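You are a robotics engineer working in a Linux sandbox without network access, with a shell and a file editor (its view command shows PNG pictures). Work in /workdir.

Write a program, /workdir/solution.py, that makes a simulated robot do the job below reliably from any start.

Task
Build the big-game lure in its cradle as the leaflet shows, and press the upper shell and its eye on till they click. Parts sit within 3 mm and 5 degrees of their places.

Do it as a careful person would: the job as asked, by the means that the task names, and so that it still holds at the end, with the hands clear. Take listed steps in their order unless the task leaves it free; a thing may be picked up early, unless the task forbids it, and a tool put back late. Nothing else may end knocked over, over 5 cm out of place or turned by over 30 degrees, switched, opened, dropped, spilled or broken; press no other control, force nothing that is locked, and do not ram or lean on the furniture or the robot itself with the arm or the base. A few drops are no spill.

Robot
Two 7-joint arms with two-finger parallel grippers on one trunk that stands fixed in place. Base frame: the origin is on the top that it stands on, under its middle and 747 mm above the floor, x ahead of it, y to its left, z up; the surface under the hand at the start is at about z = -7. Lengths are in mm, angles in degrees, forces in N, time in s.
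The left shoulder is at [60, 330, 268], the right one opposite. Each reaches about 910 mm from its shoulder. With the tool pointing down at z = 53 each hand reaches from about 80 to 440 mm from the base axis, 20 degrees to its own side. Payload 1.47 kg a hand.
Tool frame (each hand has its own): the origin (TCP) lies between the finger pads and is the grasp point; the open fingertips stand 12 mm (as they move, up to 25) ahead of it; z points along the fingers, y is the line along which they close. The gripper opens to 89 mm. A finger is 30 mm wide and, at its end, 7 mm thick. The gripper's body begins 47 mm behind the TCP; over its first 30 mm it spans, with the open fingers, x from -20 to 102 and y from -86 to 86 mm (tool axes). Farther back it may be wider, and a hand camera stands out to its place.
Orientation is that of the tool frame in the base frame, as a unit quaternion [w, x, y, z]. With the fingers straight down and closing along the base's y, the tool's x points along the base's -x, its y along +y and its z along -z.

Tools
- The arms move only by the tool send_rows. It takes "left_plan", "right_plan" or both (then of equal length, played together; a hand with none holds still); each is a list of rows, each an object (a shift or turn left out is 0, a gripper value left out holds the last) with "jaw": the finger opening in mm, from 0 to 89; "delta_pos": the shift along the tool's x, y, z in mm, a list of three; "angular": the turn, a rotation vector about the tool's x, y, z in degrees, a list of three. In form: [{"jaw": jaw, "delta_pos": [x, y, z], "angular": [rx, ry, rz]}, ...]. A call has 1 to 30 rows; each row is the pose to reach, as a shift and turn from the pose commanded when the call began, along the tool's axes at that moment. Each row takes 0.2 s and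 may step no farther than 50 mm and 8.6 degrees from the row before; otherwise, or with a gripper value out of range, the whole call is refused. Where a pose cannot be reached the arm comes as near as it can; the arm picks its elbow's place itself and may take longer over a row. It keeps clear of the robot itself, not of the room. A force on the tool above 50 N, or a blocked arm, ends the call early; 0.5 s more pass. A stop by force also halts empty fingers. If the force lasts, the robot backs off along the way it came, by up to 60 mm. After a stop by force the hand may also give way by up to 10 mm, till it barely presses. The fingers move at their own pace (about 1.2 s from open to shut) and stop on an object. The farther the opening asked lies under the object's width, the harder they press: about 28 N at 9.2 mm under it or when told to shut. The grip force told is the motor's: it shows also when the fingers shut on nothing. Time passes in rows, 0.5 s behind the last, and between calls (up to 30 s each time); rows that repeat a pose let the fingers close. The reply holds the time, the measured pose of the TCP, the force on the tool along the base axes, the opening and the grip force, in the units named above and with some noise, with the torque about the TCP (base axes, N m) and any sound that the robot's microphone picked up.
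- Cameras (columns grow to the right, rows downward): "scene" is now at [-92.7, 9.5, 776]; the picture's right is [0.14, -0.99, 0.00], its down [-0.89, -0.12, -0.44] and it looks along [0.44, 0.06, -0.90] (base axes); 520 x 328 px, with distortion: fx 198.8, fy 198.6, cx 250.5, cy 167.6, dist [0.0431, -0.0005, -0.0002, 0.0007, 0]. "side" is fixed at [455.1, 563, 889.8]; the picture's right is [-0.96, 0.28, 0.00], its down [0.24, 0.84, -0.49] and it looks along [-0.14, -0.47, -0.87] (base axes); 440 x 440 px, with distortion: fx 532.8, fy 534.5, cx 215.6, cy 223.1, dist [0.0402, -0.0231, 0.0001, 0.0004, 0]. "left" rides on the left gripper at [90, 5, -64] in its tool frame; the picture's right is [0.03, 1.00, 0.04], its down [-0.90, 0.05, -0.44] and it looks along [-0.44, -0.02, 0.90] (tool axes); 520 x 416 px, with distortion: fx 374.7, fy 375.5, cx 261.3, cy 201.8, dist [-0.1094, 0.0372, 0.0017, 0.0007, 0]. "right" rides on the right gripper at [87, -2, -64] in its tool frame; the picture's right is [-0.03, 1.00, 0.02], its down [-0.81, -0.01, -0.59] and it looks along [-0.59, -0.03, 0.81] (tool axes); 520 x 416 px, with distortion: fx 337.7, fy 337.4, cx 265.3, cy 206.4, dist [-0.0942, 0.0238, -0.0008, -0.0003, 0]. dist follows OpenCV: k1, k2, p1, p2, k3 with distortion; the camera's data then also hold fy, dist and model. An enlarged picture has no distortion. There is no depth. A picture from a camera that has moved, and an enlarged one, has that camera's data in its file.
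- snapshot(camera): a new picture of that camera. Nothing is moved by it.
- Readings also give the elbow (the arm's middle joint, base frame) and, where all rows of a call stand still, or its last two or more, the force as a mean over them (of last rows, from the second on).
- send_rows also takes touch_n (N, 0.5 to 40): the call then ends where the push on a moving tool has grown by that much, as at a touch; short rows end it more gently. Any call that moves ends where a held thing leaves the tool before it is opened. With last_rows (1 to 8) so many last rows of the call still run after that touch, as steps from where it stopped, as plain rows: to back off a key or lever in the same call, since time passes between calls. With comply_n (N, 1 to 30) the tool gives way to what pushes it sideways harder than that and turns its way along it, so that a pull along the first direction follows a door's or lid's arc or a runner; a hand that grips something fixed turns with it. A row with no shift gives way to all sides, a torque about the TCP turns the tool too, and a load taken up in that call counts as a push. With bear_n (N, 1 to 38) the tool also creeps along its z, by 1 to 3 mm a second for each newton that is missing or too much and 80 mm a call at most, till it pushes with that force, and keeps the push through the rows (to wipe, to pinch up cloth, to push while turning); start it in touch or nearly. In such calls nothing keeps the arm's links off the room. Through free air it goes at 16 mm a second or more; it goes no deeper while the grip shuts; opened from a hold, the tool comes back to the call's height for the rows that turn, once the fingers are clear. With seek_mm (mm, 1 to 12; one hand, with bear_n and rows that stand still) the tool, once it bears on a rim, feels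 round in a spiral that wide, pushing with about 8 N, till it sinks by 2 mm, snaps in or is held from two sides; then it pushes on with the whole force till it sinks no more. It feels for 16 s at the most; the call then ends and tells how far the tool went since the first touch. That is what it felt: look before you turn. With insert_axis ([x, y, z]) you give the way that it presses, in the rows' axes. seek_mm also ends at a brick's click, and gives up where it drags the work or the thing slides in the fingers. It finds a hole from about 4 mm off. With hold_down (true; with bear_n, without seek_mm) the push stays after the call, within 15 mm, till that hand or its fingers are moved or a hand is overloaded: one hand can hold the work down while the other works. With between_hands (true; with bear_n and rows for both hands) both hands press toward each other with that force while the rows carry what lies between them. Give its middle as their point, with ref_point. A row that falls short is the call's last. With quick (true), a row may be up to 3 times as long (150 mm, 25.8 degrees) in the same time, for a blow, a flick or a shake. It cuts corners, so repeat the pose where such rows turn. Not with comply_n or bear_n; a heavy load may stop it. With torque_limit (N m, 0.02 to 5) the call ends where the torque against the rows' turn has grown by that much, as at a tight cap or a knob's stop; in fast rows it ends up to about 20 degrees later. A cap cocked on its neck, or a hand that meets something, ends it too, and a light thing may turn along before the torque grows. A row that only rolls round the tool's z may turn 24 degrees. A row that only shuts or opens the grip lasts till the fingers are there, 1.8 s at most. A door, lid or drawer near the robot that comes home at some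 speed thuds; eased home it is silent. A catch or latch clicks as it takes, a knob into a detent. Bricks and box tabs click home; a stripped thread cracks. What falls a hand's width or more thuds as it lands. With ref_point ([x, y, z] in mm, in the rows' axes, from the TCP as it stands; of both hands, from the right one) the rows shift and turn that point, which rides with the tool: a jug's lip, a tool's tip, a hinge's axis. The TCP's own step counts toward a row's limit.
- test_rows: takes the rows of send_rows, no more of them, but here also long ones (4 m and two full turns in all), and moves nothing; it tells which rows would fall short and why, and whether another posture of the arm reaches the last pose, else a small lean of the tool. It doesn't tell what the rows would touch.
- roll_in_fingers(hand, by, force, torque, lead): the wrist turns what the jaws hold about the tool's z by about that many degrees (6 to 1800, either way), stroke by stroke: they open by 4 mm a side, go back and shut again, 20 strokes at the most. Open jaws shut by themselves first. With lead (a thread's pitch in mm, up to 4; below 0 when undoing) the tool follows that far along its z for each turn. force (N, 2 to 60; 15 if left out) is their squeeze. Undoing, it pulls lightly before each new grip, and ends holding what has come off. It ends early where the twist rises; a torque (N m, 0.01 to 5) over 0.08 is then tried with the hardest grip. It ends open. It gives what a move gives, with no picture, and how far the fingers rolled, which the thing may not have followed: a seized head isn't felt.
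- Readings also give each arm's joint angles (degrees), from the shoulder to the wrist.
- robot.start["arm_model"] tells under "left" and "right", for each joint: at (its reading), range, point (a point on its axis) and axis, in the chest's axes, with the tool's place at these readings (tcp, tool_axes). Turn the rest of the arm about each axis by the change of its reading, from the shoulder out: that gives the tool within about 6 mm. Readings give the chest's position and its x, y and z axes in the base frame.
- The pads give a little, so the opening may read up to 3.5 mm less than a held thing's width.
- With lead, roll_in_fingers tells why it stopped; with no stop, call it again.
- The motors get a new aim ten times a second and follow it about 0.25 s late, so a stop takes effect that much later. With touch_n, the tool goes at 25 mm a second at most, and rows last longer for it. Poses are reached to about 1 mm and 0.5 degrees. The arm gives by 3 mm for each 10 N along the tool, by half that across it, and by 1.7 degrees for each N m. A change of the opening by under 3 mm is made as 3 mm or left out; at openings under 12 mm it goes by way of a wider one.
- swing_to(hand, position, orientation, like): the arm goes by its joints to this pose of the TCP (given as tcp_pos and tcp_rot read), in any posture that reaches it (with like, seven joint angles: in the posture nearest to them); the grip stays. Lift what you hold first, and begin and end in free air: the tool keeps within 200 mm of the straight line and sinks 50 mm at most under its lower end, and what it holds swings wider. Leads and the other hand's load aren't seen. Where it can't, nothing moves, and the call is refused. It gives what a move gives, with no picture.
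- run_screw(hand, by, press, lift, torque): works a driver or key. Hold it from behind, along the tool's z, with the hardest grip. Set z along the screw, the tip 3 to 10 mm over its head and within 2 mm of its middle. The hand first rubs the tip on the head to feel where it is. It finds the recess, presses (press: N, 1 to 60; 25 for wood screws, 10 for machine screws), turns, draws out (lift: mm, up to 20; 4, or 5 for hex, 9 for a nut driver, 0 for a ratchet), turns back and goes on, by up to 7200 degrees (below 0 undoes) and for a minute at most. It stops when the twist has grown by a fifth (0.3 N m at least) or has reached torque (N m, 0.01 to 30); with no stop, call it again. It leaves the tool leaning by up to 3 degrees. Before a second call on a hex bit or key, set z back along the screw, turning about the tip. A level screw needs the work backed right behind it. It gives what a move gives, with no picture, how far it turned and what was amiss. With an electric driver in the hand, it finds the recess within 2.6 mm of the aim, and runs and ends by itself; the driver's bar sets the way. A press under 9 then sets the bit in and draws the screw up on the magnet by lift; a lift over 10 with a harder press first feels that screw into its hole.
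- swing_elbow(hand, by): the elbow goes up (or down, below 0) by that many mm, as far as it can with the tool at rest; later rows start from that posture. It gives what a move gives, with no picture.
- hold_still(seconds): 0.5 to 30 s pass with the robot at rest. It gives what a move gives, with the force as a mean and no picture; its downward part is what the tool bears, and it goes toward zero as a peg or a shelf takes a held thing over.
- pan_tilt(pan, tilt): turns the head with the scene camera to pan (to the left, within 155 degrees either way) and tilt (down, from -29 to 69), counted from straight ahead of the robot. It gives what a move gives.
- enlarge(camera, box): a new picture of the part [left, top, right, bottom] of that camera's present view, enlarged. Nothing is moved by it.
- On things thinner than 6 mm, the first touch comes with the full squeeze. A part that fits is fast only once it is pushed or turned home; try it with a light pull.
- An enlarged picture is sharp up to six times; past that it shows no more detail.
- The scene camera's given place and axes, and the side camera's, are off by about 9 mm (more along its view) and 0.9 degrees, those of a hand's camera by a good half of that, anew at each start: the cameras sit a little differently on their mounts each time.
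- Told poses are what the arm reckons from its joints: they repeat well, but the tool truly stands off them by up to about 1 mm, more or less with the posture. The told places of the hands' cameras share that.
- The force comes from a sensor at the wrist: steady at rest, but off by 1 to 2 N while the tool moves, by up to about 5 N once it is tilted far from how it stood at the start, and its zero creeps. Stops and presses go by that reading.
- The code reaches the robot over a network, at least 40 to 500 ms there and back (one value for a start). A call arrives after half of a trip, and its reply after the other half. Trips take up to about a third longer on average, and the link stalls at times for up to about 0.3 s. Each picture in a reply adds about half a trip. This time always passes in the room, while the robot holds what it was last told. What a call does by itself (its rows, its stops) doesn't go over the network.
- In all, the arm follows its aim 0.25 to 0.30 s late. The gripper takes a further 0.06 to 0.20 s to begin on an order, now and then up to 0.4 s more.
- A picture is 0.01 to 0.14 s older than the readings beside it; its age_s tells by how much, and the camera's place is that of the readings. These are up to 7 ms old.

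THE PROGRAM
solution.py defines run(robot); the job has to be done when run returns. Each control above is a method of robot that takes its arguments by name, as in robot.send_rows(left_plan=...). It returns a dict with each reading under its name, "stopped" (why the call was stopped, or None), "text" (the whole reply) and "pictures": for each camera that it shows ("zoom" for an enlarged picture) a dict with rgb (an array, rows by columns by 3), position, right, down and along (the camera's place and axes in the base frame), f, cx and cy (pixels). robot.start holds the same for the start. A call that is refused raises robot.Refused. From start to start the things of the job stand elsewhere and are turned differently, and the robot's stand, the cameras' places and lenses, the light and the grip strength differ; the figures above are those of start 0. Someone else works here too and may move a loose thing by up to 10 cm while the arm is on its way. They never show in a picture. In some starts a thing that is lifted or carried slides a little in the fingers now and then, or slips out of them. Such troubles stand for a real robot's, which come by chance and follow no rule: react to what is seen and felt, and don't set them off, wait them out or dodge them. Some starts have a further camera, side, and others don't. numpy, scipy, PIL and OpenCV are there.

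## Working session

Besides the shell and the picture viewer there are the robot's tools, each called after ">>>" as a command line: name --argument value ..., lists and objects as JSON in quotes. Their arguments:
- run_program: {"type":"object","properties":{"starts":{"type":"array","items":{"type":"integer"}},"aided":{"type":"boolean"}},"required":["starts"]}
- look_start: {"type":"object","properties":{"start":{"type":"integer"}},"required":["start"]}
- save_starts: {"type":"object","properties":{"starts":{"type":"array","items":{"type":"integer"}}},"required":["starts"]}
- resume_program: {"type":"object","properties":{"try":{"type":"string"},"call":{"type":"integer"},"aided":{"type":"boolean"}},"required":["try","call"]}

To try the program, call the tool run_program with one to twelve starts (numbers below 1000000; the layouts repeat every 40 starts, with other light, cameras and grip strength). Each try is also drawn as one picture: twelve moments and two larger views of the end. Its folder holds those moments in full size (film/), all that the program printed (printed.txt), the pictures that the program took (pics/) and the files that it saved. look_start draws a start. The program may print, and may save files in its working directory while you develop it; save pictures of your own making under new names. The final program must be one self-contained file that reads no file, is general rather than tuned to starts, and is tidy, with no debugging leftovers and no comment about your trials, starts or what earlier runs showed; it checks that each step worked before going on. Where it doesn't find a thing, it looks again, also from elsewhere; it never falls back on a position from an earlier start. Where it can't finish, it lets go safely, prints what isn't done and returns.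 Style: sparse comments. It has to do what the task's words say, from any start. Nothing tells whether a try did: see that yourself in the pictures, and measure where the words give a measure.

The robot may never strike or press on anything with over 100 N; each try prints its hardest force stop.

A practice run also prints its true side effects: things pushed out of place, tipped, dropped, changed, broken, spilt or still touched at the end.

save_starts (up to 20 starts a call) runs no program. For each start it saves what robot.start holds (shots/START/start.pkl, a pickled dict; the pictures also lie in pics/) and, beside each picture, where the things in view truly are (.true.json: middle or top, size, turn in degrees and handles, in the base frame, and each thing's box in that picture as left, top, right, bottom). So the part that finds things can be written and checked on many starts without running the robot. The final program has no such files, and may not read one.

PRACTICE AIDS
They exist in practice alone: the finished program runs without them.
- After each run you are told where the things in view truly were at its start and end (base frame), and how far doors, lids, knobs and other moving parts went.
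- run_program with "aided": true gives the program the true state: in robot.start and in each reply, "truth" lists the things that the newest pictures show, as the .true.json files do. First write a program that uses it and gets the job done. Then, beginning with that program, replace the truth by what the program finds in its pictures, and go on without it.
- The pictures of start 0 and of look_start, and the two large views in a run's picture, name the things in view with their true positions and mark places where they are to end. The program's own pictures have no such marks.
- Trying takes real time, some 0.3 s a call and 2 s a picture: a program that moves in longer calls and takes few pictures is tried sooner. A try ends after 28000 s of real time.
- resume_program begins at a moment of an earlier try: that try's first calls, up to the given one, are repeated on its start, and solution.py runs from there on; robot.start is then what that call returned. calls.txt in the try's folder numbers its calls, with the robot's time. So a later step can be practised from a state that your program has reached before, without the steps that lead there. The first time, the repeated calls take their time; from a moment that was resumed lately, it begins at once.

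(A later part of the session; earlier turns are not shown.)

```bash
cd /workdir && cat src/d_4job.py
```

```text
class Cornered(Trouble):
    """No grip fits the parts where they lie."""

    def __init__(self, kind, parts):
        super().__init__(f"there is no way to take the {kind}")
        self.parts = parts


class Lost(Trouble):
    """A part is nowhere to be found, so that trying again is of no use."""


class Job(Bench):
    def __init__(self, robot):
        super().__init__(robot)
        self.tried, self.origin = [], None
        self.mishaps = (Trouble, robot.Refused, ValueError, cv2.error)

    # planning

    def obstacles(self, part):
        """Points of the other parts, and of the surfaces that the fingertips may come close to."""
        slab = grid(*(np.arange(low, high + 1, 5) for low, high in CRADLE_TOP.T), (0, -7, -14)) * self.scale
        fixed = self.fixed_parts()
        others = [other for other in self.loose if other is not part] + [p for p in fixed if "shell" not in p.kind]
        surfaces = [self.ground, self.bumps, apply(self.cradle, slab)] + [p.cloud() for p in fixed if "shell" in p.kind]
        return np.concatenate([other.cloud() for other in others]), np.concatenate(surfaces)

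    def gap(self, pose, opening, obstacles):
        things, surfaces = (hand_gap(pose, opening, points) for points in obstacles)
        corners = apply(inv(self.cradle) @ pose, np.concatenate([grid(*box) for box in hand_boxes(opening)]))
        low, high = CRADLE_TOP * self.scale
        slab = np.c_[low - corners[:, :2], corners[:, :2] - high, corners[:, 2]].max(1).min()
        surfaces = min(surfaces, slab, corners[:, 2].min() + CRADLE_HEIGHT * self.scale)
        return min(things, 3.5 + surfaces, 5.5 + 3 * surfaces)

    def pose_cost(self, arm, pose, width, obstacles, load):
        reach = max(self.room.cost(arm, pose), self.room.cost(arm, self.raised(pose, load)))
        gap = self.gap(pose, width + 6, obstacles) if reach < 70 else 0
        return reach + min(max(0, (5 - gap) / 1.2) ** 2, 100) + 30 * (gap < 0)

    def distrust(self, part, grip):
        """The extra cost of a part, and of a grip on it, that did not work before."""
        return sum(2 + 3 * (norm(rotvec(inv(plan.grip.tool) @ grip.tool)) < 4)
                   for plan in self.tried if norm(plan.part.centre - part.centre) < 8)

    def free_places(self, part, grip):
        """Poses on the cradle's margin, or on the closed lure, at which the part can be let go."""
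        others = [other.cloud()[::3, :2] for other in self.loose + self.fixed_parts() if other is not part]
        taken, places = KDTree(np.concatenate(others)), []
        for spot in FREE_SPOTS + SPOTS_ON_LURE * (part.kind == "eye"):
            for place in round_about(shift(*np.multiply(spot, self.scale)), 30):
                points = apply(place @ grip.rest, part.shape.cloud[::3])
                low = points[points[:, 2] < 1.5, :2] / self.scale
                free = spot in SPOTS_ON_LURE or taken.query(apply(self.cradle, points)[:, :2])[0].min() > 4
                if free and (low > CRADLE_TOP[0]).all() and (low < CRADLE_TOP[1]).all():
                    places.append(self.cradle @ place @ grip.release)
        return places

    def plans_with(self, arm, part, grip, step, near):
        """For one grip: the easiest way to put the part down, with the easiest way to take it from each side."""
        load, obstacles = apply(inv(grip.tool), part.shape.cloud[::7]), self.obstacles(part)

        def costs(poses, held=grip):
            tools = [pose @ held.tool for pose in poses]
            return np.array([self.pose_cost(arm, tool, held.width, obstacles, load) for tool in tools])

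        poses = likenesses(part)
        picks = costs(poses)
        if picks.min() > 70:
            return []
        goals = likenesses(self.in_place(step)) if grip.rest is None else self.free_places(part, grip)
        if not goals:
            return []
        puts = costs(goals)
        if part.lying and grip.rest is grip.release:
            easiest, later = puts.argsort()[:30], righting_grips(part, self.scale)[:3]
            goals = [goals[k] for k in easiest]
            puts = puts[easiest] + [min(20, *(costs(likenesses(self.part(part.kind, goal)), held).min() for held in later))
                                    for goal in goals]
        if near is not None:
            picks += [min(3, norm(rotvec(inv(near) @ pose @ grip.tool)) / 12) for pose in poses]
        best = [side[picks[side].argmin()] for side in np.array_split(range(len(poses)), min(3, len(poses)))]
        return [Plan(picks[k] + puts.min(), arm, part, grip, poses[k] @ grip.tool, goals[puts.argmin()]) for k in best]

    def plans(self, arms, parts, step, near=None):
        """Ways to bring one of the parts to its place, or to a free spot first; the easiest come first."""
        options, ready = [], []
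        for arm, part in product(arms, parts):
            for grip in grips_for(part, self.scale) if part.kind == step.kind else shifting_grips(part):
                extra = 8 * part.lying + 20 * (arm is not self.arm_for(part.centre)) * (len(arms) > 1)
                options.append((grip.cost + self.distrust(part, grip) + extra, arm, part, grip))
        for least, arm, part, grip in sorted(options, key=lambda option: option[0]):
            while ready and ready[0].cost <= least + 1:
                yield ready.pop(0)
            ready += [plan._replace(cost=plan.cost + least) for plan in self.plans_with(arm, part, grip, step, near)]
            ready.sort(key=lambda plan: plan.cost)
        yield from ready

    def choose(self, arms, parts, step, near=None):
        """The easiest plan that the arm can follow, and the pose above the part."""
        for plan in islice(self.plans(arms, parts, step, near), 60):
            if plan.cost > 70 + self.distrust(plan.part, plan.grip):
                log('plan cost', plan.cost)
                break
            self.use(plan.arm)
            load, put = apply(inv(plan.grip.tool), plan.part.shape.cloud[::7]), plan.goal @ plan.grip.tool
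            above, across = self.raised(plan.tool, load), self.raised(put, load)
            way = self.room.route(plan.arm, plan.arm.pose, above) + [plan.tool, above]
            if plan.arm.can_follow(way + self.room.route(plan.arm, above, across, load) + [put]):
                log('plan', step.name, plan.arm.side, plan.cost, 'tool', plan.tool, 'grip', plan.grip.tool, 'put', put)
                return plan, above
        raise Cornered(step.kind, parts)

    def widest_opening(self, pose, part, width):
        obstacles = self.obstacles(part)
        least = min(4.0, self.gap(pose, width + 6, obstacles) - 0.3)
        return next(width + more for more in (16, 12, 9, 6) if self.gap(pose, width + more, obstacles) >= least)

    # taking

    def examine(self, part, views):
        """Measures the part and its neighbours in close views."""
        near = [other for other in self.loose + self.fixed_parts()[1:] if other is not part
                and norm(other.centre - part.centre) < 40 + part.shape.radius + other.shape.radius]
        fixed = [other for other in near if other not in self.loose]
        pose, share = surest(relocate(part, views, solids_of(group, True)) for group in (near, fixed))
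        if share < (0.8 if part.kind in ROUND else 0.72) and not part.shape.large:
            pixel, level = views[-1].project(part.centre), part.cloud()[:, 2].min()
            readings = readings_at(pixel, part.kind, part.shape, views[-1], level, near, True)
            fits = [relocate(other, views, solids_of(near, True))
                    for other in cheapest_first((-merit, other) for other, merit in readings)[:6]]
            pose, share = surest([(pose, share)] + [(other, merit - 0.08) for other, merit in fits])
        log('examine', part.kind, share, pose, 'moved', apply(pose, part.shape.centre) - part.centre, 'foot', apply(pose, part.shape.cloud)[:, 2].min() - self.table, view=views[-1], parts=[part, *near], scale=self.scale)
        if share < (0.62 if part.kind in ROUND else 0.46 if part.kind == "lip" else 0.52):
            self.forget(part)
            raise Trouble(f"the {part.kind} is not where it was")
        part.pose = pose
        part.settle(views[-1], self.table - (2 if len(views) == 1 else 6))
        board, foot, self.bumps = self.table + BOARD_HEIGHT, part.cloud()[:, 2].min(), NOTHING
        if not part.shape.large and foot < board - 4.5:
            self.bumps = boards_beside(part, near, views, board)
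        elif not part.shape.large and foot < board + 4.5:
            self.bumps = np.concatenate([bumps_around(part, near, view, board) for view in views])
        for other in near:
            if other in self.loose and len(views) > 1 and not other.shape.large:
                pose, share = relocate(other, views, solids_of([part] + [rest for rest in near if rest is not other]))
                if share > 0.6:
                    other.pose = pose
                if coincide(part, other, views[-1]) and not part.shape.large:
                    self.forget(other)

    def close_view(self, part, yaws=()):
        """A view of the part from one of the yaws, or without any from where the hand is."""
        radius, distance, tiles = (125, 260, 2) if part.shape.large else (part.shape.radius + 28, 180, 1)
        points = around(part.centre, radius)
        return self.look_from(points, distance, yaws, tiles=tiles, subject=part) if yaws else self.look(points, tiles)

    def study(self, part):
        self.use(self.arm_for(part.centre))
        first = self.close_view(part, range(-180, 180, 60))
        self.examine(part, [first])
        self.examine(part, [first, self.close_view(part, [tool_yaw(first.tool) + side for side in (-100, 100)])])

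    def approach(self, parts, step):
        """Picks one of the parts, measures it from two sides and gives the plan, with the hand above it."""
        plan, above = self.choose(self.arms, parts, step)
        part = plan.part
        try:
            aside = self.close_view(part, [tool_yaw(above) + side for side in (-80, 80)])
            self.examine(part, [aside])
            for _ in range(3):
                self.move(above, jaw=self.widest_opening(plan.tool, part, plan.grip.width))
                self.examine(part, [aside, self.close_view(part)])
                plan, above = self.choose([self.arm], [part], step, plan.tool)
                if norm(rotvec(inv(self.arm.pose) @ above)) < 25:
                    break
        finally:
            self.tried.append(plan)
        self.move(above, jaw=self.widest_opening(plan.tool, part, plan.grip.width))
        return plan

    def go_for(self, step):
        """Approaches a part for the step, or else a neighbour that may be in its way; gives the plan."""
        for _ in range(2):
            self.search([step.kind])
            parts = [part for part in self.loose if part.kind == step.kind]
            if parts:
                break
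        else:
            raise Lost(f"no {step.kind} is to be seen")
        try:
            return self.approach([part for part in parts if self.over_lure(part.centre)] or parts, step)
        except Cornered as cornered:
            parts = cornered.parts
        for part in parts:
            self.study(part)
        body = KDTree(np.concatenate([part.cloud() for part in parts]))
        others = [other for other in self.loose if other not in parts and not other.shape.large]
        for group in (parts, [other for other in others if body.query(other.cloud())[0].min() < 25]):
            with suppress(Cornered):
                return self.approach(group, step)
        for part in parts:
            self.forget(part)
        raise Cornered(step.kind, parts)

    def take(self, plan):
        """Grips the part and lifts it."""
        arm, part, above, width = self.arm, plan.part, self.arm.aim, plan.grip.width
        opening = self.widest_opening(plan.tool, part, width)
        way_in = shift(*(40 * unit(UP - plan.tool[2, 1] * plan.tool[:3, 1]))) @ plan.tool
        self.forget(part)
        arm.follow([way_in], jaw=opening)
        touched = arm.follow([plan.tool], 3, touch_n=6)
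        if touched and norm((arm.pose - plan.tool)[:3, 3]) > 3:
            raise Trouble(f"the fingers met something above the {part.kind}")
        if part.kind == "lip" and part.lying and not touched:
            # the fingertips feel for the ground, and leave room for how they advance as they shut
            advance = (tip_reach(opening) - tip_reach(width)) * plan.tool[2, 2]
            arm.follow([shift(z=-3 - advance) @ plan.tool], 0.8, touch_n=4)
            arm.follow([shift(z=advance) @ arm.aim])
        arm.set_jaw(0)
        log('gripped', arm.opening, width, 'from', opening, 'off', inv(plan.tool) @ arm.pose, arm.force)
        if not -(10 if width > 30 else 3.6) < arm.opening - width < 3 or arm.opening < 1.2:
            arm.set_jaw(opening)
            raise Trouble(f"the fingers missed the {part.kind}")
        self.origin = plan.tool @ inv(plan.grip.tool)
        x, _, z = apply(inv(arm.pose), plan.tool[:3, 3])
        self.held = self.part(part.kind, shift(x, 0, z) @ inv(plan.grip.tool))
        arm.follow([way_in, above], 12)

    # putting

    def sight_line(self):
        """The way from the camera to the near side of the held part, in the tool frame."""
        sights = self.held.cloud() - (self.arm.mount @ self.arm.mount_error)[:3, 3]
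        return unit(sights[norm(sights) < np.percentile(norm(sights), 20 if self.held.kind == "lip" else 80)].mean(0))

    def sight_held(self, view):
        """Corrects the held part's pose in the hand by the view, in case it has slid."""
        held, shape = self.held, self.held.shape
        pose, across, pads = view.tool @ held.pose, view.tool[:3, 1], apply(view.tool, [0, 0, 18])
        sight = view.tool[:3, :3] @ self.sight_line()
        axes = np.c_[np.cross(across, sight), across, sight]
        sigmas = [2, 1, 2 if shape.large else 0.15] + ([0.2, 0.5, 0.2] if held.kind == "lip" else [1.5] * 3)
        found, share = fit(shape, pose, [view], sigmas, axes=axes)
        pitches = np.r_[0, -6:7] * (1.5 if shape.large else 4)
        for slid in match(shape, [nudged(pose, np.r_[0, 0, 0, pitch * across], pads) for pitch in pitches], view, 16, 0.5, 2):
            slid = shift(*(sight * ((pads - apply(slid @ inv(pose), pads)) @ sight))) @ slid
            slid, more = fit(shape, slid, [view], np.multiply(sigmas, 2), (2.5, 2, 1.5, 1, 0.6, 0.4), axes)
            if more > share + 0.12:
                found, share = slid, more
        if held.kind == "hanger":
            found, share = fit(shape, with_ring(shape, found, [view], within=40)[0], [view], sigmas, axes=axes)
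        log('held', held.kind[:5], share, view.tool[:3, :3].T @ (apply(found, shape.centre) - apply(pose, shape.centre)), view.tool[:3, :3].T @ rotvec(found @ inv(pose)), 'y', apply(inv(view.tool) @ found, shape.centre)[1])
        if share < 0.4:
            log('lost', view=view, parts=[self.part(held.kind, pose)], scale=self.scale)
            raise Trouble(f"the {held.kind} is not in the hand as it should be")
        held.pose = inv(view.tool) @ found
        return self.part(held.kind, found)

    def sight(self, place):
        """Looks at the held part and its place together; tells whether the place was seen."""
        reach = self.held.shape.radius + 8
        points = np.r_[apply(self.arm.pose, around(self.held.centre, reach)), around((self.lure @ place)[:3, 3], reach + 21)]
        view = self.look(points, 1 + self.held.shape.large)
        return self.sight_work(view, [self.sight_held(view)])

    def tool_for(self, place):
        return self.lure @ place @ inv(self.held.pose)

    def beside(self, above):
        """Poses near this one from which the camera sees the work past the held shell; the best come first."""
        top, options = self.topmost(), []
        points = apply(top.pose, top.shape.marks[::3, :3])
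        for offset in grid((0, 45, -45), (-115, -90, -65, 65, 90, 115), (0, 50)):
            pose = shift(*apply(turn(z=tool_yaw(above)), offset)) @ above
            seen = self.arm.would_see(pose, points, solids_of([self.part(self.held.kind, pose @ self.held.pose)], True))
            options.append((self.room.cost(self.arm, pose, self.load()) + norm(offset) / 15 - 15 * seen.mean(), pose))
        return cheapest_first(options)[:6]

    def hover(self, place):
        """Carries the held part over its place, and on the way looks at both."""
        for _ in range(3):
            above = self.raised(self.tool_for(place), self.load())
            self.move(*self.beside(above) if self.held.shape.large else [above])
            if self.sight(place):
                return self.move(self.raised(self.tool_for(place), self.load()))
            if self.held.shape.large:
                self.set_down(self.origin)
            self.find_work()
            if not self.held:
                break
        raise Trouble("the cradle is not where it was")

    def lower(self, tool):
        """Lowers the hand straight to a little under the pose's height, till it touches; gives the height that is left."""
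        arm = self.arm
        touched = arm.follow([shift(z=tool[2, 3] - 4.5 - arm.aim[2, 3]) @ arm.aim], 1.5, touch_n=5)
        log('lowered', touched, arm.pose[2, 3] - tool[2, 3], inv(tool) @ arm.pose, arm.force)
        return arm.pose[2, 3] - tool[2, 3] if touched else None

    def feel(self, pattern):
        """Rubs the held part about under a light push; tells whether it sank into its guide."""
        arm, start = self.arm, self.arm.aim
        frame, last = levelled(start @ self.held.pose), start
        for x, y, yaw in pattern:
            pose = frame @ shift(x, y, -1.6) @ turn(z=yaw) @ inv(frame) @ start
            arm.aim, last = last, pose
            arm.confirm(pose, arm.send([pose] * 2))
            log('  feel', x, y, yaw, (arm.pose - start)[:3, 3], arm.force)
            if arm.pose[2, 3] < start[2, 3] - 1.0:
                return True
        arm.aim = last
        arm.follow([shift(z=1) @ start])
        return False

    def slide_held(self, drop):
        """Moves the held part's pose along the camera's line of sight, so that it lies lower by about drop."""
        sight = self.sight_line()
        self.held.pose = shift(*(sight * drop / max(-self.arm.pose[2, :3] @ sight, 0.7))) @ self.held.pose

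    def release(self):
        part = self.part(self.held.kind, self.arm.pose @ self.held.pose)
        self.arm.set_jaw(self.widest_opening(self.arm.pose, part, self.arm.opening))
        self.held = None
        with suppress(Trouble):
            self.arm.follow([shift(z=18) @ self.arm.aim, shift(z=18) @ self.raised(self.arm.aim)], 10)
        return part

    def insert(self, step, goal):
        arm, place, entry = self.arm, inv(self.lure) @ goal, step.entry * self.scale
        home = 3.0 if step.kind in SNAP_ON else 1.7
        for attempt in range(3):
            self.hover(place)
            if not arm.follow([shift(z=entry + 6) @ self.tool_for(place)], 5, touch_n=6):
                if not self.held.shape.large:
                    self.sight(place)
                tool = self.tool_for(place)
                arm.follow([shift(z=entry + 4) @ tool], 2, touch_n=6)
                first = left = self.lower(tool)
                for _ in range(3):
                    if left is not None and left > home:
                        wired = step.kind == "hanger" and left < entry - 3.5
                        if not self.feel(TWISTS if wired else ACROSS if step.kind == "lip" and attempt != 1 else RINGS):
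                            break
                        left = self.lower(tool)
                if left is not None and left < max(home, entry - 5 if attempt == 2 else 0, min(first - entry + 1, 5)):
                    return self.release()
                if first is not None and 1.5 < abs(first - entry + 0.3) < 4.2 and step.kind in (*CYLINDERS, "eye"):
                    self.slide_held(first - entry)
            arm.follow([self.raised(arm.aim, self.load())], 10)
        raise Trouble(f"the {step.name} does not go in")

    def set_down(self, goal):
        tool = goal @ inv(self.held.pose)
        self.move(self.raised(tool, self.load()))
        if not self.arm.follow([shift(z=7) @ tool], 4, touch_n=6):
            self.lower(tool)
        self.loose.append(self.release())

    def put_aside(self, plan):
        self.move(self.raised(plan.goal @ inv(self.held.pose), self.load()))
        with suppress(Trouble):
            self.sight_held(self.look(apply(self.arm.pose, around(self.held.centre, self.held.shape.radius + 15))))
        self.set_down(plan.goal)
        self.loose[-1].pose = plan.goal @ inv(plan.grip.release) @ plan.grip.rest

    def press(self, step):
        """Presses the part home with the shut fingertips, till it clicks."""
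        arm = self.arm
        for x, deeper in ((0, 0), (0, 2), (40, 2), (-40, 2)):
            top = (*STUD, 24.4) if step.kind == "eye" else (x, 2, SHELL_HEIGHT)
            spot = apply(self.lure, np.multiply(top, self.scale))
            before = self.touch(spot + UP, 5)
            arm.send([arm.aim] * 10, bear_n=38)
            log('bear', before - spot[2], arm.force, arm.clicked)
            if deeper and not arm.clicked:
                arm.send([arm.aim @ shift(z=deeper * k / 8) for k in range(1, 9)])
            arm.send([shift(z=0.3 * norm(arm.force) + 4) @ arm.aim] * 2)
            arm.follow([shift(z=25) @ self.raised(arm.aim)], 10)
            if arm.clicked:
                return
        self.loose.append(self.in_place(step))
        raise Trouble(f"the {step.name} does not click")

    # checking

    def seat_of(self, step, view):
        """The part's pose if the view shows it in its place."""
        part = self.in_place(step)
        shape, poses, sigmas = part.shape, [part.pose], [0.1, 0.1, 2, 0.2, 0.2, 3]
        blockers = solids_of([self.in_place(other) for other in self.built if other is not step], True)
        if shape.large:
            poses, sigmas, blockers = poses + match(shape, poses, view, 6, 0.7), [2, 2, 2, 1, 1, 1], ()
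        pose, share = best_fit(shape, poses, [view], sigmas, reaches=(3, 2, 1.5, 1, 0.6, 0.4), blockers=blockers)
        pose, clarity = with_ring(shape, pose, [view], blockers)
        off = np.abs(apply(pose, shape.cloud) - part.cloud()).max(0)
        log('CHECK', step.name, share, clarity, off, view=view, parts=[part], scale=self.scale)
        if share > 0.55 and clarity > 0.36 and norm(off[:2]) < 4 and off[2] < (4 if step.kind in SNAP_ON else 2.3):
            return pose

    def check(self, step):
        """Looks, if need be from three sides, whether the part sits in its place. If not, it counts as loose again."""
        part, views = self.in_place(step), []
        points, large = around(part.centre, part.shape.radius + 25), part.shape.large
        for sides in [(-90, 90), (-50, 130), (50, -130)] if large else [(), (-60,), (60,)]:
            yaws = [heading(part.pose[:3, 0]) + side for side in sides]
            with suppress(Trouble):
                views.append(self.look_from(points, 260 if large else 190, yaws, tiles=1 + large) if yaws else self.look(points))
                if not large:
                    self.sight_work(views[-1], [part])
                pose = self.seat_of(step, views[-1])
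                if pose is not None:
                    if large:
                        self.lure = shift(*pose[:2, 3], self.lure[2, 3]) @ turn(z=heading(pose[:3, 0]))
                    return
        self.last_seen[part.kind] = part.centre
        if views:
            part.pose, share = relocate(part, views[-2:], () if large else solids_of(self.fixed_parts(), True))
            self.loose += [part] if share > 0.55 else []
        raise Trouble(f"the {step.name} does not sit in its place")

    def inspect(self):
        """Before the lure is closed: looks whether all that is in it still sits in its place."""
        self.use(self.arm_for(self.lure[:3, 3]))
        view = self.look_from(around(self.lure[:3, 3], 130), 250, [heading(self.lure[:3, 0]) + 90 * k for k in (-1, 1)], tiles=2)
        if not self.sight_work(view):
            self.find_work()
            raise Trouble("the lure is not where it was")
        for step in [step for step in self.built[1:] if self.seat_of(step, view) is None]:
            self.built.remove(step)
            self.check(step)
            self.built.append(step)

    # the whole

    def recover(self):
        """Lifts the hand clear and puts back what it still holds, or else sets it down where it is."""
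        arm = self.arm
        for goal in (self.origin, self.origin, None):
            with suppress(*self.mishaps):
                if self.held:
                    arm.set_jaw(0)
                    self.last_seen[self.held.kind] = arm.pose[:3, 3]
                    if arm.opening < 1.2:
                        self.held = None
                arm.follow([self.raised(arm.aim, self.load())], 10)
                if self.held:
                    below = shift(z=self.table - lowest(arm.pose, self.load())) @ arm.pose @ self.held.pose
                    self.set_down(below if goal is None else goal)
                return

    def persist(self, action, *arguments, times=3):
        for _ in range(times - 1):
            try:
                return action(*arguments)
            except Lost:
                raise
            except self.mishaps as trouble:
                print(f"Trying again: {trouble}.")
                self.recover()
        return action(*arguments)

    def next_step(self):
        step = next(step for step in STEPS if step not in self.built)
        if step.kind == "upper shell" and not any(plan.part.kind == step.kind for plan in self.tried):
            self.inspect()
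        for _ in range(6):
            plan = self.go_for(step)
            self.take(plan)
            if plan.grip.rest is None:
                break
            self.put_aside(plan)
        else:
            raise Trouble(f"the {step.kind} does not stay upright")
        self.arm.clicked = False
        self.insert(step, plan.goal)
        self.check(step)
        if step.kind in SNAP_ON:
            self.press(step)
        self.built.append(step)
        self.tried = []

    def build(self):
        try:
            self.persist(self.clear_view)
            self.persist(self.find_cradle)
            self.persist(self.calibrate, self.right)
            self.search(["weight", "rattle", "hanger", "lip", "eye"], 2, 4)
            self.persist(self.calibrate, self.left)
            self.search(["lower shell", "upper shell"], 1, 3)
            for _ in range(2 * len(STEPS)):
                if len(self.built) < len(STEPS):
                    self.persist(self.next_step, times=12)
        except self.mishaps as trouble:
            print(f"Giving up: {trouble}.")
            self.recover()
        with suppress(*self.mishaps):
            self.park()
        undone = [step.name for step in STEPS if step not in self.built]
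        print(f"Not done: {', '.join(undone)}." if undone else "The lure is built.")


def run(robot):
    Job(robot).build()
```

```bash
cd /workdir && cat src/d_3job.py
```

```text
# ---------------------------------------------------------------- the job

Step = namedtuple("Step", "name kind x y z yaw entry")
# entry: how far above its place a part first meets what guides it
STEPS = ([Step("lower shell", "lower shell", 0, 0, 0, 0, 10.0)]
         + [Step(f"{kind} at {x} mm", kind, x, y, SHELL_FLOOR, yaw, 8.7 if kind == "hanger" else 10.7)
            for kind, x, y, yaw in SOCKETS]
         + [Step("lip", "lip", *apply(LIP_SLOT, [-8.3, 0, 0]), heading(LIP_SLOT[:3, 0]), 13.6),
            Step("upper shell", "upper shell", 0, 0, 0, 0, 13.6), Step("eye", "eye", *STUD, SHELL_HEIGHT, 0, 4.0)])
SNAP_ON = ("upper shell", "eye")
FREE_SPOTS = [(x, -54, 0) for x in (-110, -70, -25, 115)] + [(x, 38, 0) for x in (-110, -70, 110)]
SPOTS_ON_LURE = [(x, 0, 2 * SHELL_HEIGHT) for x in (0, 30)]
CARRY_HEIGHT = 76.0
# shifts in x and y and turns by which a part is rubbed over the mouth of its guide
RINGS = [(*point[:2], 0) for radius, count in ((0.8, 6), (1.6, 10)) for point in circle(radius, count=count)]
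ACROSS = [(0, 0.7 * k, 0) for k in (1, 0, -1, -2, -1, 0, 1, 2, 3)]
TWISTS = [(0, 0, 3 * k) for k in (1, 0, -1, -2, 0, 1, 2, 3, 1, -1, -3)]


def around(centre, radius):
    return circle(radius, *centre, 12)


def rescaled(pose, view, scale):
    """Where a part of nominal size would look as one of that scale does at the pose."""
    return shift(*((pose[:3, 3] - view.eye) * (1 / scale - 1))) @ pose


def cheapest_first(options):
    return [option for _, option in sorted(options, key=lambda entry: entry[0])]


class Bench:
    """What is known of the work place, and the arms' moves and looks in it. One arm works at a time."""

    def __init__(self, robot):
        self.robot = robot
        self.left, self.right = self.arms = Arm(robot, "left"), Arm(robot, "right")
        self.arm = self.room = self.cradle = self.lure = self.held = None
        self.scale, self.shapes, self.table = 1.0, make_shapes(1.0), -5.0
        self.loose, self.built, self.ground, self.bumps = [], [], NOTHING, NOTHING
        self.tables, self.last_seen, self.variety = {}, {}, cycle((0, 0, 20, -20, 35, -10, -35))

    # what stands where

    def place_of(self, step):
        return shift(*np.multiply((step.x, step.y, step.z), self.scale)) @ turn(z=step.yaw)

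    def part(self, kind, pose):
        return Part(kind, self.shapes[kind], pose)

    def in_place(self, step):
        return self.part(step.kind, self.lure @ self.place_of(step))

    def fixed_parts(self):
        return [self.part("cradle", self.cradle)] + [self.in_place(step) for step in self.built]

    def topmost(self):
        """The cradle or shell that the next part goes onto."""
        return [part for part in self.fixed_parts() if part.shape.large][-1]

    def slab(self):
        """The cradle's board, as a thing that hides what lies beside it."""
        return Solid(grid(*CRADLE_TOP.T, (-2.5, -CRADLE_HEIGHT)) * self.scale), self.cradle

    def over_lure(self, point):
        return bool(self.built) and norm(apply(inv(self.cradle), point)[:2] / LURE_HALVES) < self.scale

    def level_at(self, point):
        """About how high a loose part rests there."""
        if self.over_lure(point):
            return self.topmost().centre[2] + SHELL_HEIGHT / 2
        spot = apply(inv(self.cradle), point)[:2] / self.scale
        return self.table + (CRADLE_HEIGHT + 3 if ((spot > CRADLE_TOP[0]) & (spot < CRADLE_TOP[1])).all() else 6)

    def load(self):
        """Points of the held part, in the tool frame."""
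        return self.held.cloud()[::7] if self.held else NOTHING

    def raised(self, pose, load=NOTHING):
        return shift(z=max(0, self.table + CARRY_HEIGHT - lowest(pose, load))) @ pose

    # moving

    def try_swings(self, route):
        """Goes along the route by the joints, in as few swings as keep clear; tells whether it could."""
        arm, joints, stops = self.arm, self.arm.joints, []
        while route:
            ways = ((k, np.linspace(joints, arm.posture(route[k]), 25)) for k in reversed(range(min(len(route), 5))))
            k = next((k for k, way in ways if self.room.clears(arm, way, self.load(), self.table + 68)), None)
            if k is None:
                log('no swing')
                return False
            stops.append(route[k])
            joints, route = arm.posture(route[k]), route[k + 1:]
        return all(arm.swing(pose) for pose in stops)

    def try_move(self, goal, jaw=None):
        """Goes through free air, by rows where the elbow stays up and clear, else by swings; tells whether it could."""
        arm, start, load = self.arm, self.arm.pose, self.load()
        route = self.room.route(arm, start, goal, load)
        postures = arm.track(route)
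        foreseeable = np.abs(postures[:, 2]).max() < 65 or np.ptp(postures, axis=0).max() < 5
        by_rows = ((foreseeable or self.room.is_roomy(arm)) and self.room.clears(arm, postures, load, self.table)
                   and arm.can_follow(route))
        drift_allowed = np.clip(self.room.wall_gap(*arm.chain(postures[-1])) / 3, 10, 60)
        ends_well = foreseeable and arm.elbow_drift(postures[-1]) < drift_allowed and postures[-1, 5] > -20
        if not (by_rows and ends_well) and self.try_swings(route):
            if jaw is not None:
                arm.set_jaw(jaw)
            return True
        if not by_rows or arm.pose is not start:
            log('no move', goal, by_rows)
            return False
        arm.follow(route, 25 if self.held else 40, jaw)
        return True

    def aloft(self, bearings):
        """Easy poses high over the work, toward the bearings; the best come first."""
        options = []
        for (k, bearing), radius in product(enumerate(bearings), (250, 310, 370, 430)):
            pose = shift(*self.arm.shoulder[:2]) @ turn(z=bearing) @ shift(radius, 0, 305) @ facing_down(0)
            options.append((2.5 * k + radius / 40 + self.room.cost(self.arm, pose, self.load()), pose))
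        return cheapest_first(options)[:8]

    def move(self, *goals, jaw=None):
        """Goes to the first of the goals to which there is a way, if need be by way of a pose high up."""
        def reach(poses):
            return any(self.try_move(pose, jaw) for pose in poses)

        def detours():
            yield self.aloft([self.arm.bearing(self.arm.pose)])
            yield [shift(z=rise) @ self.arm.pose for rise in (220, 150, 80) if self.arm.pose[2, 3] + rise < 420]
            yield self.aloft([self.arm.bearing(self.arm.pose)])
            yield self.aloft([self.arm.bearing(goals[0])])

        if not (reach(goals) or any(reach(poses) and reach(goals) for poses in detours())):
            raise Trouble(f"the {self.arm.side} arm finds no way")

    def park(self):
        arm, outward = self.arm, 1 if self.arm is self.left else -1
        bearing = 0.0 if arm is self.left else -25.0
        if self.cradle is not None:
            bearing = outward * max(outward * bearing, outward * arm.bearing(self.cradle) + (70 if arm is self.left else 85))
        self.move(*self.aloft(bearing - outward * np.arange(0, 40, 10)))

    def arm_for(self, spot):
        return min(self.arms, key=lambda arm: norm(arm.shoulder[:2] - spot[:2]) - 60 * (arm is self.arm))

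    def use(self, arm):
        if self.arm not in (None, arm):
            self.park()
        self.arm = arm
        if arm in self.tables:
            lift = shift(z=self.tables[arm] - self.table)
            self.table, self.cradle, self.lure = self.tables[arm], lift @ self.cradle, lift @ self.lure

    def touch(self, spot, doubt):
        """Sets the shut fingertips on the spot; gives the height at which they meet it."""
        arm, options = self.arm, []
        for yaw in (0, 30, -30, 60, -60, 120, -120, 180):
            pose = shift(*spot) @ shift(z=tip_reach(0)) @ facing_down(tool_yaw(arm.pose) + yaw)
            options.append((round(max(self.room.cost(arm, pose), self.room.cost(arm, self.raised(pose)))), pose))
        tool = cheapest_first(options)[0]
        self.move(self.raised(tool), jaw=0)
        arm.set_jaw(0)
        if arm.follow([shift(z=doubt) @ tool], 3, touch_n=6) or not arm.follow([shift(z=-doubt) @ tool], 0.6, touch_n=4):
            raise Trouble("the fingertips did not meet the work where it was seen")
        return arm.pose[2, 3] - tip_reach(0)

    # looking

    def look(self, points, tiles=1):
        view = self.arm.look(points, tiles)
        view.blockers.append((Room.STAND, self.room.leaflet))
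        if self.arm in self.tables:
            view.blockers.append(self.slab())
        return view

    def look_from(self, points, distance, yaws, lean=0.0, tiles=1, subject=None):
        """Goes to a pose that has the camera about at that distance, lean and one of the yaws, and looks."""
        options, body, blockers = [], NOTHING, []
        if subject and not subject.shape.large:
            others = [other for other in self.loose + self.fixed_parts() if other is not subject]
            body, blockers = subject.cloud()[::9], [self.slab(), *solids_of(others)]
        for yaw, more_yaw, more_lean, farther in product(yaws, (0, -20, 20, -50, 50), (0, -12, 12, 24), (0, -30, 50)):
            pose = self.arm.aimed(points.mean(0), distance + farther, yaw + more_yaw, lean + more_lean)
            pose = self.raised(pose, self.load())
            cost = abs(more_yaw) / 15 + abs(more_lean) / 10 + abs(farther) / 40
            cost += 15 * hidden((pose @ self.arm.mount)[:3, 3], body, blockers).sum() / max(len(body), 1)
            options.append((cost + self.room.cost(self.arm, pose, self.load()), pose))
        poses = cheapest_first(option for option in options if option[0] < 30)
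        if any(self.try_move(pose, None if self.held or distance < 185 else 89) for pose in poses[:4] + poses[4:60:7]):
            return self.look(points, tiles)
        raise Trouble(f"the {self.arm.side} arm finds no place to look from")

    def scene_view(self, points):
        lens = self.robot.snapshot(camera="scene")["pictures"]["scene"]
        return View(enlarged(self.robot, "scene", lens, camera_pose(lens), points, 2))

    def find_room(self):
        self.robot.pan_tilt(pan=0, tilt=60)
        self.room = Room(self.scene_view(around([300, 0, 0], 1100)), self.table)
        log('room', self.room.leaflet, self.room.walls.ravel(), self.room.walls @ [60, 330, 0, 1])

    def clear_view(self):
        """Takes both hands up, over the leaflet's height, and aside."""
        self.find_room()
        for self.arm in self.arms:
            self.try_move(shift(z=max(0, 315 - self.arm.pose[2, 3])) @ self.arm.pose)
        for self.arm in self.arms:
            with suppress(Trouble):
                self.park()
        self.find_room()
        for self.arm in self.arms:
            self.park()
        self.room.measure_wall(self.left.look(around(self.left.pose[:3, 3] * [1, 1, 0], 400)), self.table)

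    def find_cradle(self):
        shape = self.shapes["cradle"]
        for pan, y in ((0, 0), (-20, -250), (20, 250)):
            self.robot.pan_tilt(pan=pan, tilt=60)
            view = self.scene_view(grid((40, 640), (y - 450, y + 420), [0]))
            middle, poses = shift(250, y - 50, self.table + CRADLE_HEIGHT), []
            for size in (0.93, 0.965, 1, 1.035, 1.07):
                poses += match(shape, round_about(rescaled(middle, view, size), 2), view, 240, 2.2, keep=2)
            pose, share = best_fit(shape, poses, [view], [20, 20, 20, 0.7, 0.7, 3], reaches=(8, 6, 4, 3, 2, 1.5))
            log('scene', share, view=view)
            if share > 0.6:
                self.cradle = shift(*view.on_level(pose[:3, 3] - view.eye, middle[2, 3])) @ turn(z=heading(pose[:3, 0]))
                return
        raise Trouble("the cradle is not to be seen")

    def calibrate(self, arm):
        """Finds the hand camera's true place, the cradle and the lure's size from several views of the cradle."""
        self.use(arm)
        shape, sightings, first = self.shapes["cradle"], [], self.cradle
        scale_sigma = 0.001 if self.tables else 0.05
        for roll, lean, distance in ((0, 5, 280), (60, -12, 200), (135, 20, 400), (115, -10, 200), (-70, 30, 190),
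                                     (-130, -5, 330), (-30, 0, 240), (30, 20, 350), (90, 5, 260), (-90, 5, 230)):
            try:
                view = self.look_from(apply(self.cradle, grid((-135, 135), (-50, 50), [0])), distance,
                                      [arm.bearing(self.cradle) + roll], lean)
            except Trouble:
                continue
            poses = [rescaled(self.cradle, view, size) @ turn(z=yaw)
                     for size in (1, 0.94, 0.97, 1.03, 1.06) for yaw in (-2, -1, 0, 1, 2)]
            pose, share = best_fit(shape, match(shape, poses, view, 45, 1.2), [view], [10, 10, 10, 0.7, 0.7, 3],
                                   reaches=(4, 3, 2, 1.2, 0.8, 0.6))
            log('cal', roll, share, when=share < 0.8)
            if share > 0.55:
                sightings.append((view, pose))
                _, self.cradle, _, slack = solve_mount(shape, sightings, scale_sigma)
            if share <= 0.55 or slack > 1.5:
                self.find_work()
                sightings = []
            if len(sightings) == 6:
                break
        if len(sightings) < 4:
            raise Trouble(f"the {arm.side} camera's views of the cradle disagree")
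        error, self.cradle, size, slack = solve_mount(shape, sightings, scale_sigma, self.touch(self.cradle[:3, 3], 8))
        log('calibrated', error, self.cradle, size * self.scale, slack)
        if not self.tables and norm((self.cradle - first)[:2, 3]) < 40:
            self.room.leaflet = shift(*(self.cradle - first)[:3, 3]) @ self.room.leaflet
        arm.mount_error = error
        self.scale *= size
        self.shapes = make_shapes(self.scale)
        self.table = self.tables[arm] = self.cradle[2, 3] - CRADLE_HEIGHT * self.scale
        self.lure = self.cradle @ shift(z=SHELL_HEIGHT * self.scale)
        arm.follow([self.raised(arm.pose)])

    def shift_work(self, pose):
        change = pose @ inv(self.topmost().pose)
        if not self.built or norm((change @ self.cradle - self.cradle)[:3, 3]) > 4:
            self.cradle = change @ self.cradle
        if self.lure is not None:
            self.lure = change @ self.lure

    def find_work(self):
        """Looks for the cradle with what is built in it, which is not where it was."""
        top = self.topmost()
        for roll in (0, 70, -70):
            view = self.look_from(around(top.centre, 230), 380, [self.arm.bearing(top.pose) + roll], 10, 2)
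            held = [self.part(self.held.kind, view.tool @ self.held.pose)] if self.held else []
            poses = [found for size in ((1,) if self.tables else (1, 0.94, 0.97, 1.03, 1.06)) for found in match(
                top.shape, round_about(rescaled(top.pose, view, size), 2), view, 160, 1.8, keep=2)]
            pose, share = best_fit(top.shape, poses, [view], [10, 10, 5, 0.3, 0.3, 3], reaches=(4, 3, 2, 1, 0.6),
                                   blockers=solids_of(held, True))
            log('find_work', share, view=view)
            if share > 0.55:
                spot = view.on_level(pose[:3, 3] - view.eye, top.pose[2, 3])
                return self.shift_work(shift(*spot) @ turn(z=heading(pose[:3, 0])))
        raise Trouble(f"the {top.kind} is not to be seen")

    def sight_work(self, view, others=()):
        """Corrects the lure's pose by the view; tells whether it was there."""
        top = self.topmost()
        inside = [part for part in self.fixed_parts()[1:] if part.kind != top.kind]
        blockers = solids_of([*inside, *others], True)
        poses = [top.pose] + match(top.shape, [top.pose @ turn(z=yaw) for yaw in (0, -1, 1)], view, 6, 0.7, 1, blockers)
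        pose, share = best_fit(top.shape, poses, [view], [2, 2, 1, 0.2, 0.2, 1], blockers=blockers)
        log('work', share, inv(top.pose) @ pose, view=view, parts=[top, *inside, *others], scale=self.scale)
        if share > 0.45:
            self.shift_work(levelled(pose))
        return share > 0.45

    def take_stock(self, view, found):
        """Joins the parts found in the view with those known; of each thing the best reading stays."""
        known = list(self.loose)
        for part in known:
            blockers = solids_of([other for other in known if not coincide(part, other, view)], True)
            found[part] = 0.5
            if view.shows(part.cloud()[::9], blockers).mean() > 0.8:
                pose, found[part] = relocate(part, [view], blockers)
                part.pose = pose if found[part] > 0.62 else part.pose
        self.loose = []
        for part in sorted(found, key=found.get, reverse=True):
            if found[part] < 0.45:
                self.last_seen[part.kind] = part.centre
            elif not any(coincide(part, other, view) for other in self.loose):
                self.loose.append(part)

    def survey(self, spot, yaw, kinds, thorough):
        self.use(self.arm_for(spot))
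        view = self.look_from(around([*spot, self.table], 260), 380, [yaw], tiles=3)
        log('survey', spot, yaw, view=view, scale=self.scale, table=self.table, side=self.arm.side, leaflet=self.room.leaflet, parts=self.fixed_parts())
        if "shell" in kinds[0]:
            found = [find_shell(kind, self.shapes[kind], view, self.table + 7) for kind in self.lacking(kinds)]
            self.take_stock(view, {part: share for part, share in found if share > 0.6})
        else:
            known = [part for part in self.loose if part.shape.large] + self.fixed_parts()
            shapes = {step.kind: self.shapes[step.kind] for step in STEPS if step not in self.built}
            lost = self.lacking(kinds) if thorough else []
            self.take_stock(view, find_fittings(shapes, view, self.table, self.level_at, known, lost))
        self.ground = np.r_[self.ground[~view.shows(self.ground)], raised_ground(view, self.table, self.loose)]
        log('loose', [(p.kind[:3] + 'L' * p.lying.item(), *p.centre.round().astype(int).tolist()) for p in self.loose])

    def forget(self, part):
        self.loose = [other for other in self.loose if other is not part]
        self.last_seen[part.kind] = part.centre

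    def lacking(self, kinds):
        todo = [step.kind for step in STEPS if step not in self.built]
        return [kind for kind in kinds if todo.count(kind) > sum(part.kind == kind for part in self.loose)]

    def search(self, kinds, fewest=0, most=14):
        """Looks, from one place after another, till the parts of these kinds that are still needed are found."""
        x, y = self.cradle[:2, 3]
        side = 1 if "shell" in kinds[0] else -1
        beside = (x + 10, y + 275 * side)
        spots = [(beside, 0), (beside, 75), (beside, -75), ((x, y), 0), ((x + 100, y + 380 * side), 0),
                 ((x - 70, y + 400 * side), 0), ((x - 70, y), 60), ((x, y - 275 * side), 0), ((x + 130, y + 150 * side), 0),
                 ((620, y + 380 * side), 140 * side), ((620, y - 380 * side), -140 * side)]
        if kinds[0] in self.last_seen:
            near = self.last_seen[kinds[0]][:2]
            spots = [(near, 0), (near, 90), spots[0], (near, -90)] + spots[1:]
        for count, (spot, yaw) in enumerate(spots[:most]):
            one_will_do = count > 1 and len(kinds) == 1 and any(part.kind in kinds for part in self.loose)
            if count >= fewest and (one_will_do or not self.lacking(kinds)):
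                return
            with suppress(Trouble):
                self.survey(np.array(spot), yaw + next(self.variety), kinds, count > 0 or kinds[0] in self.last_seen)
```

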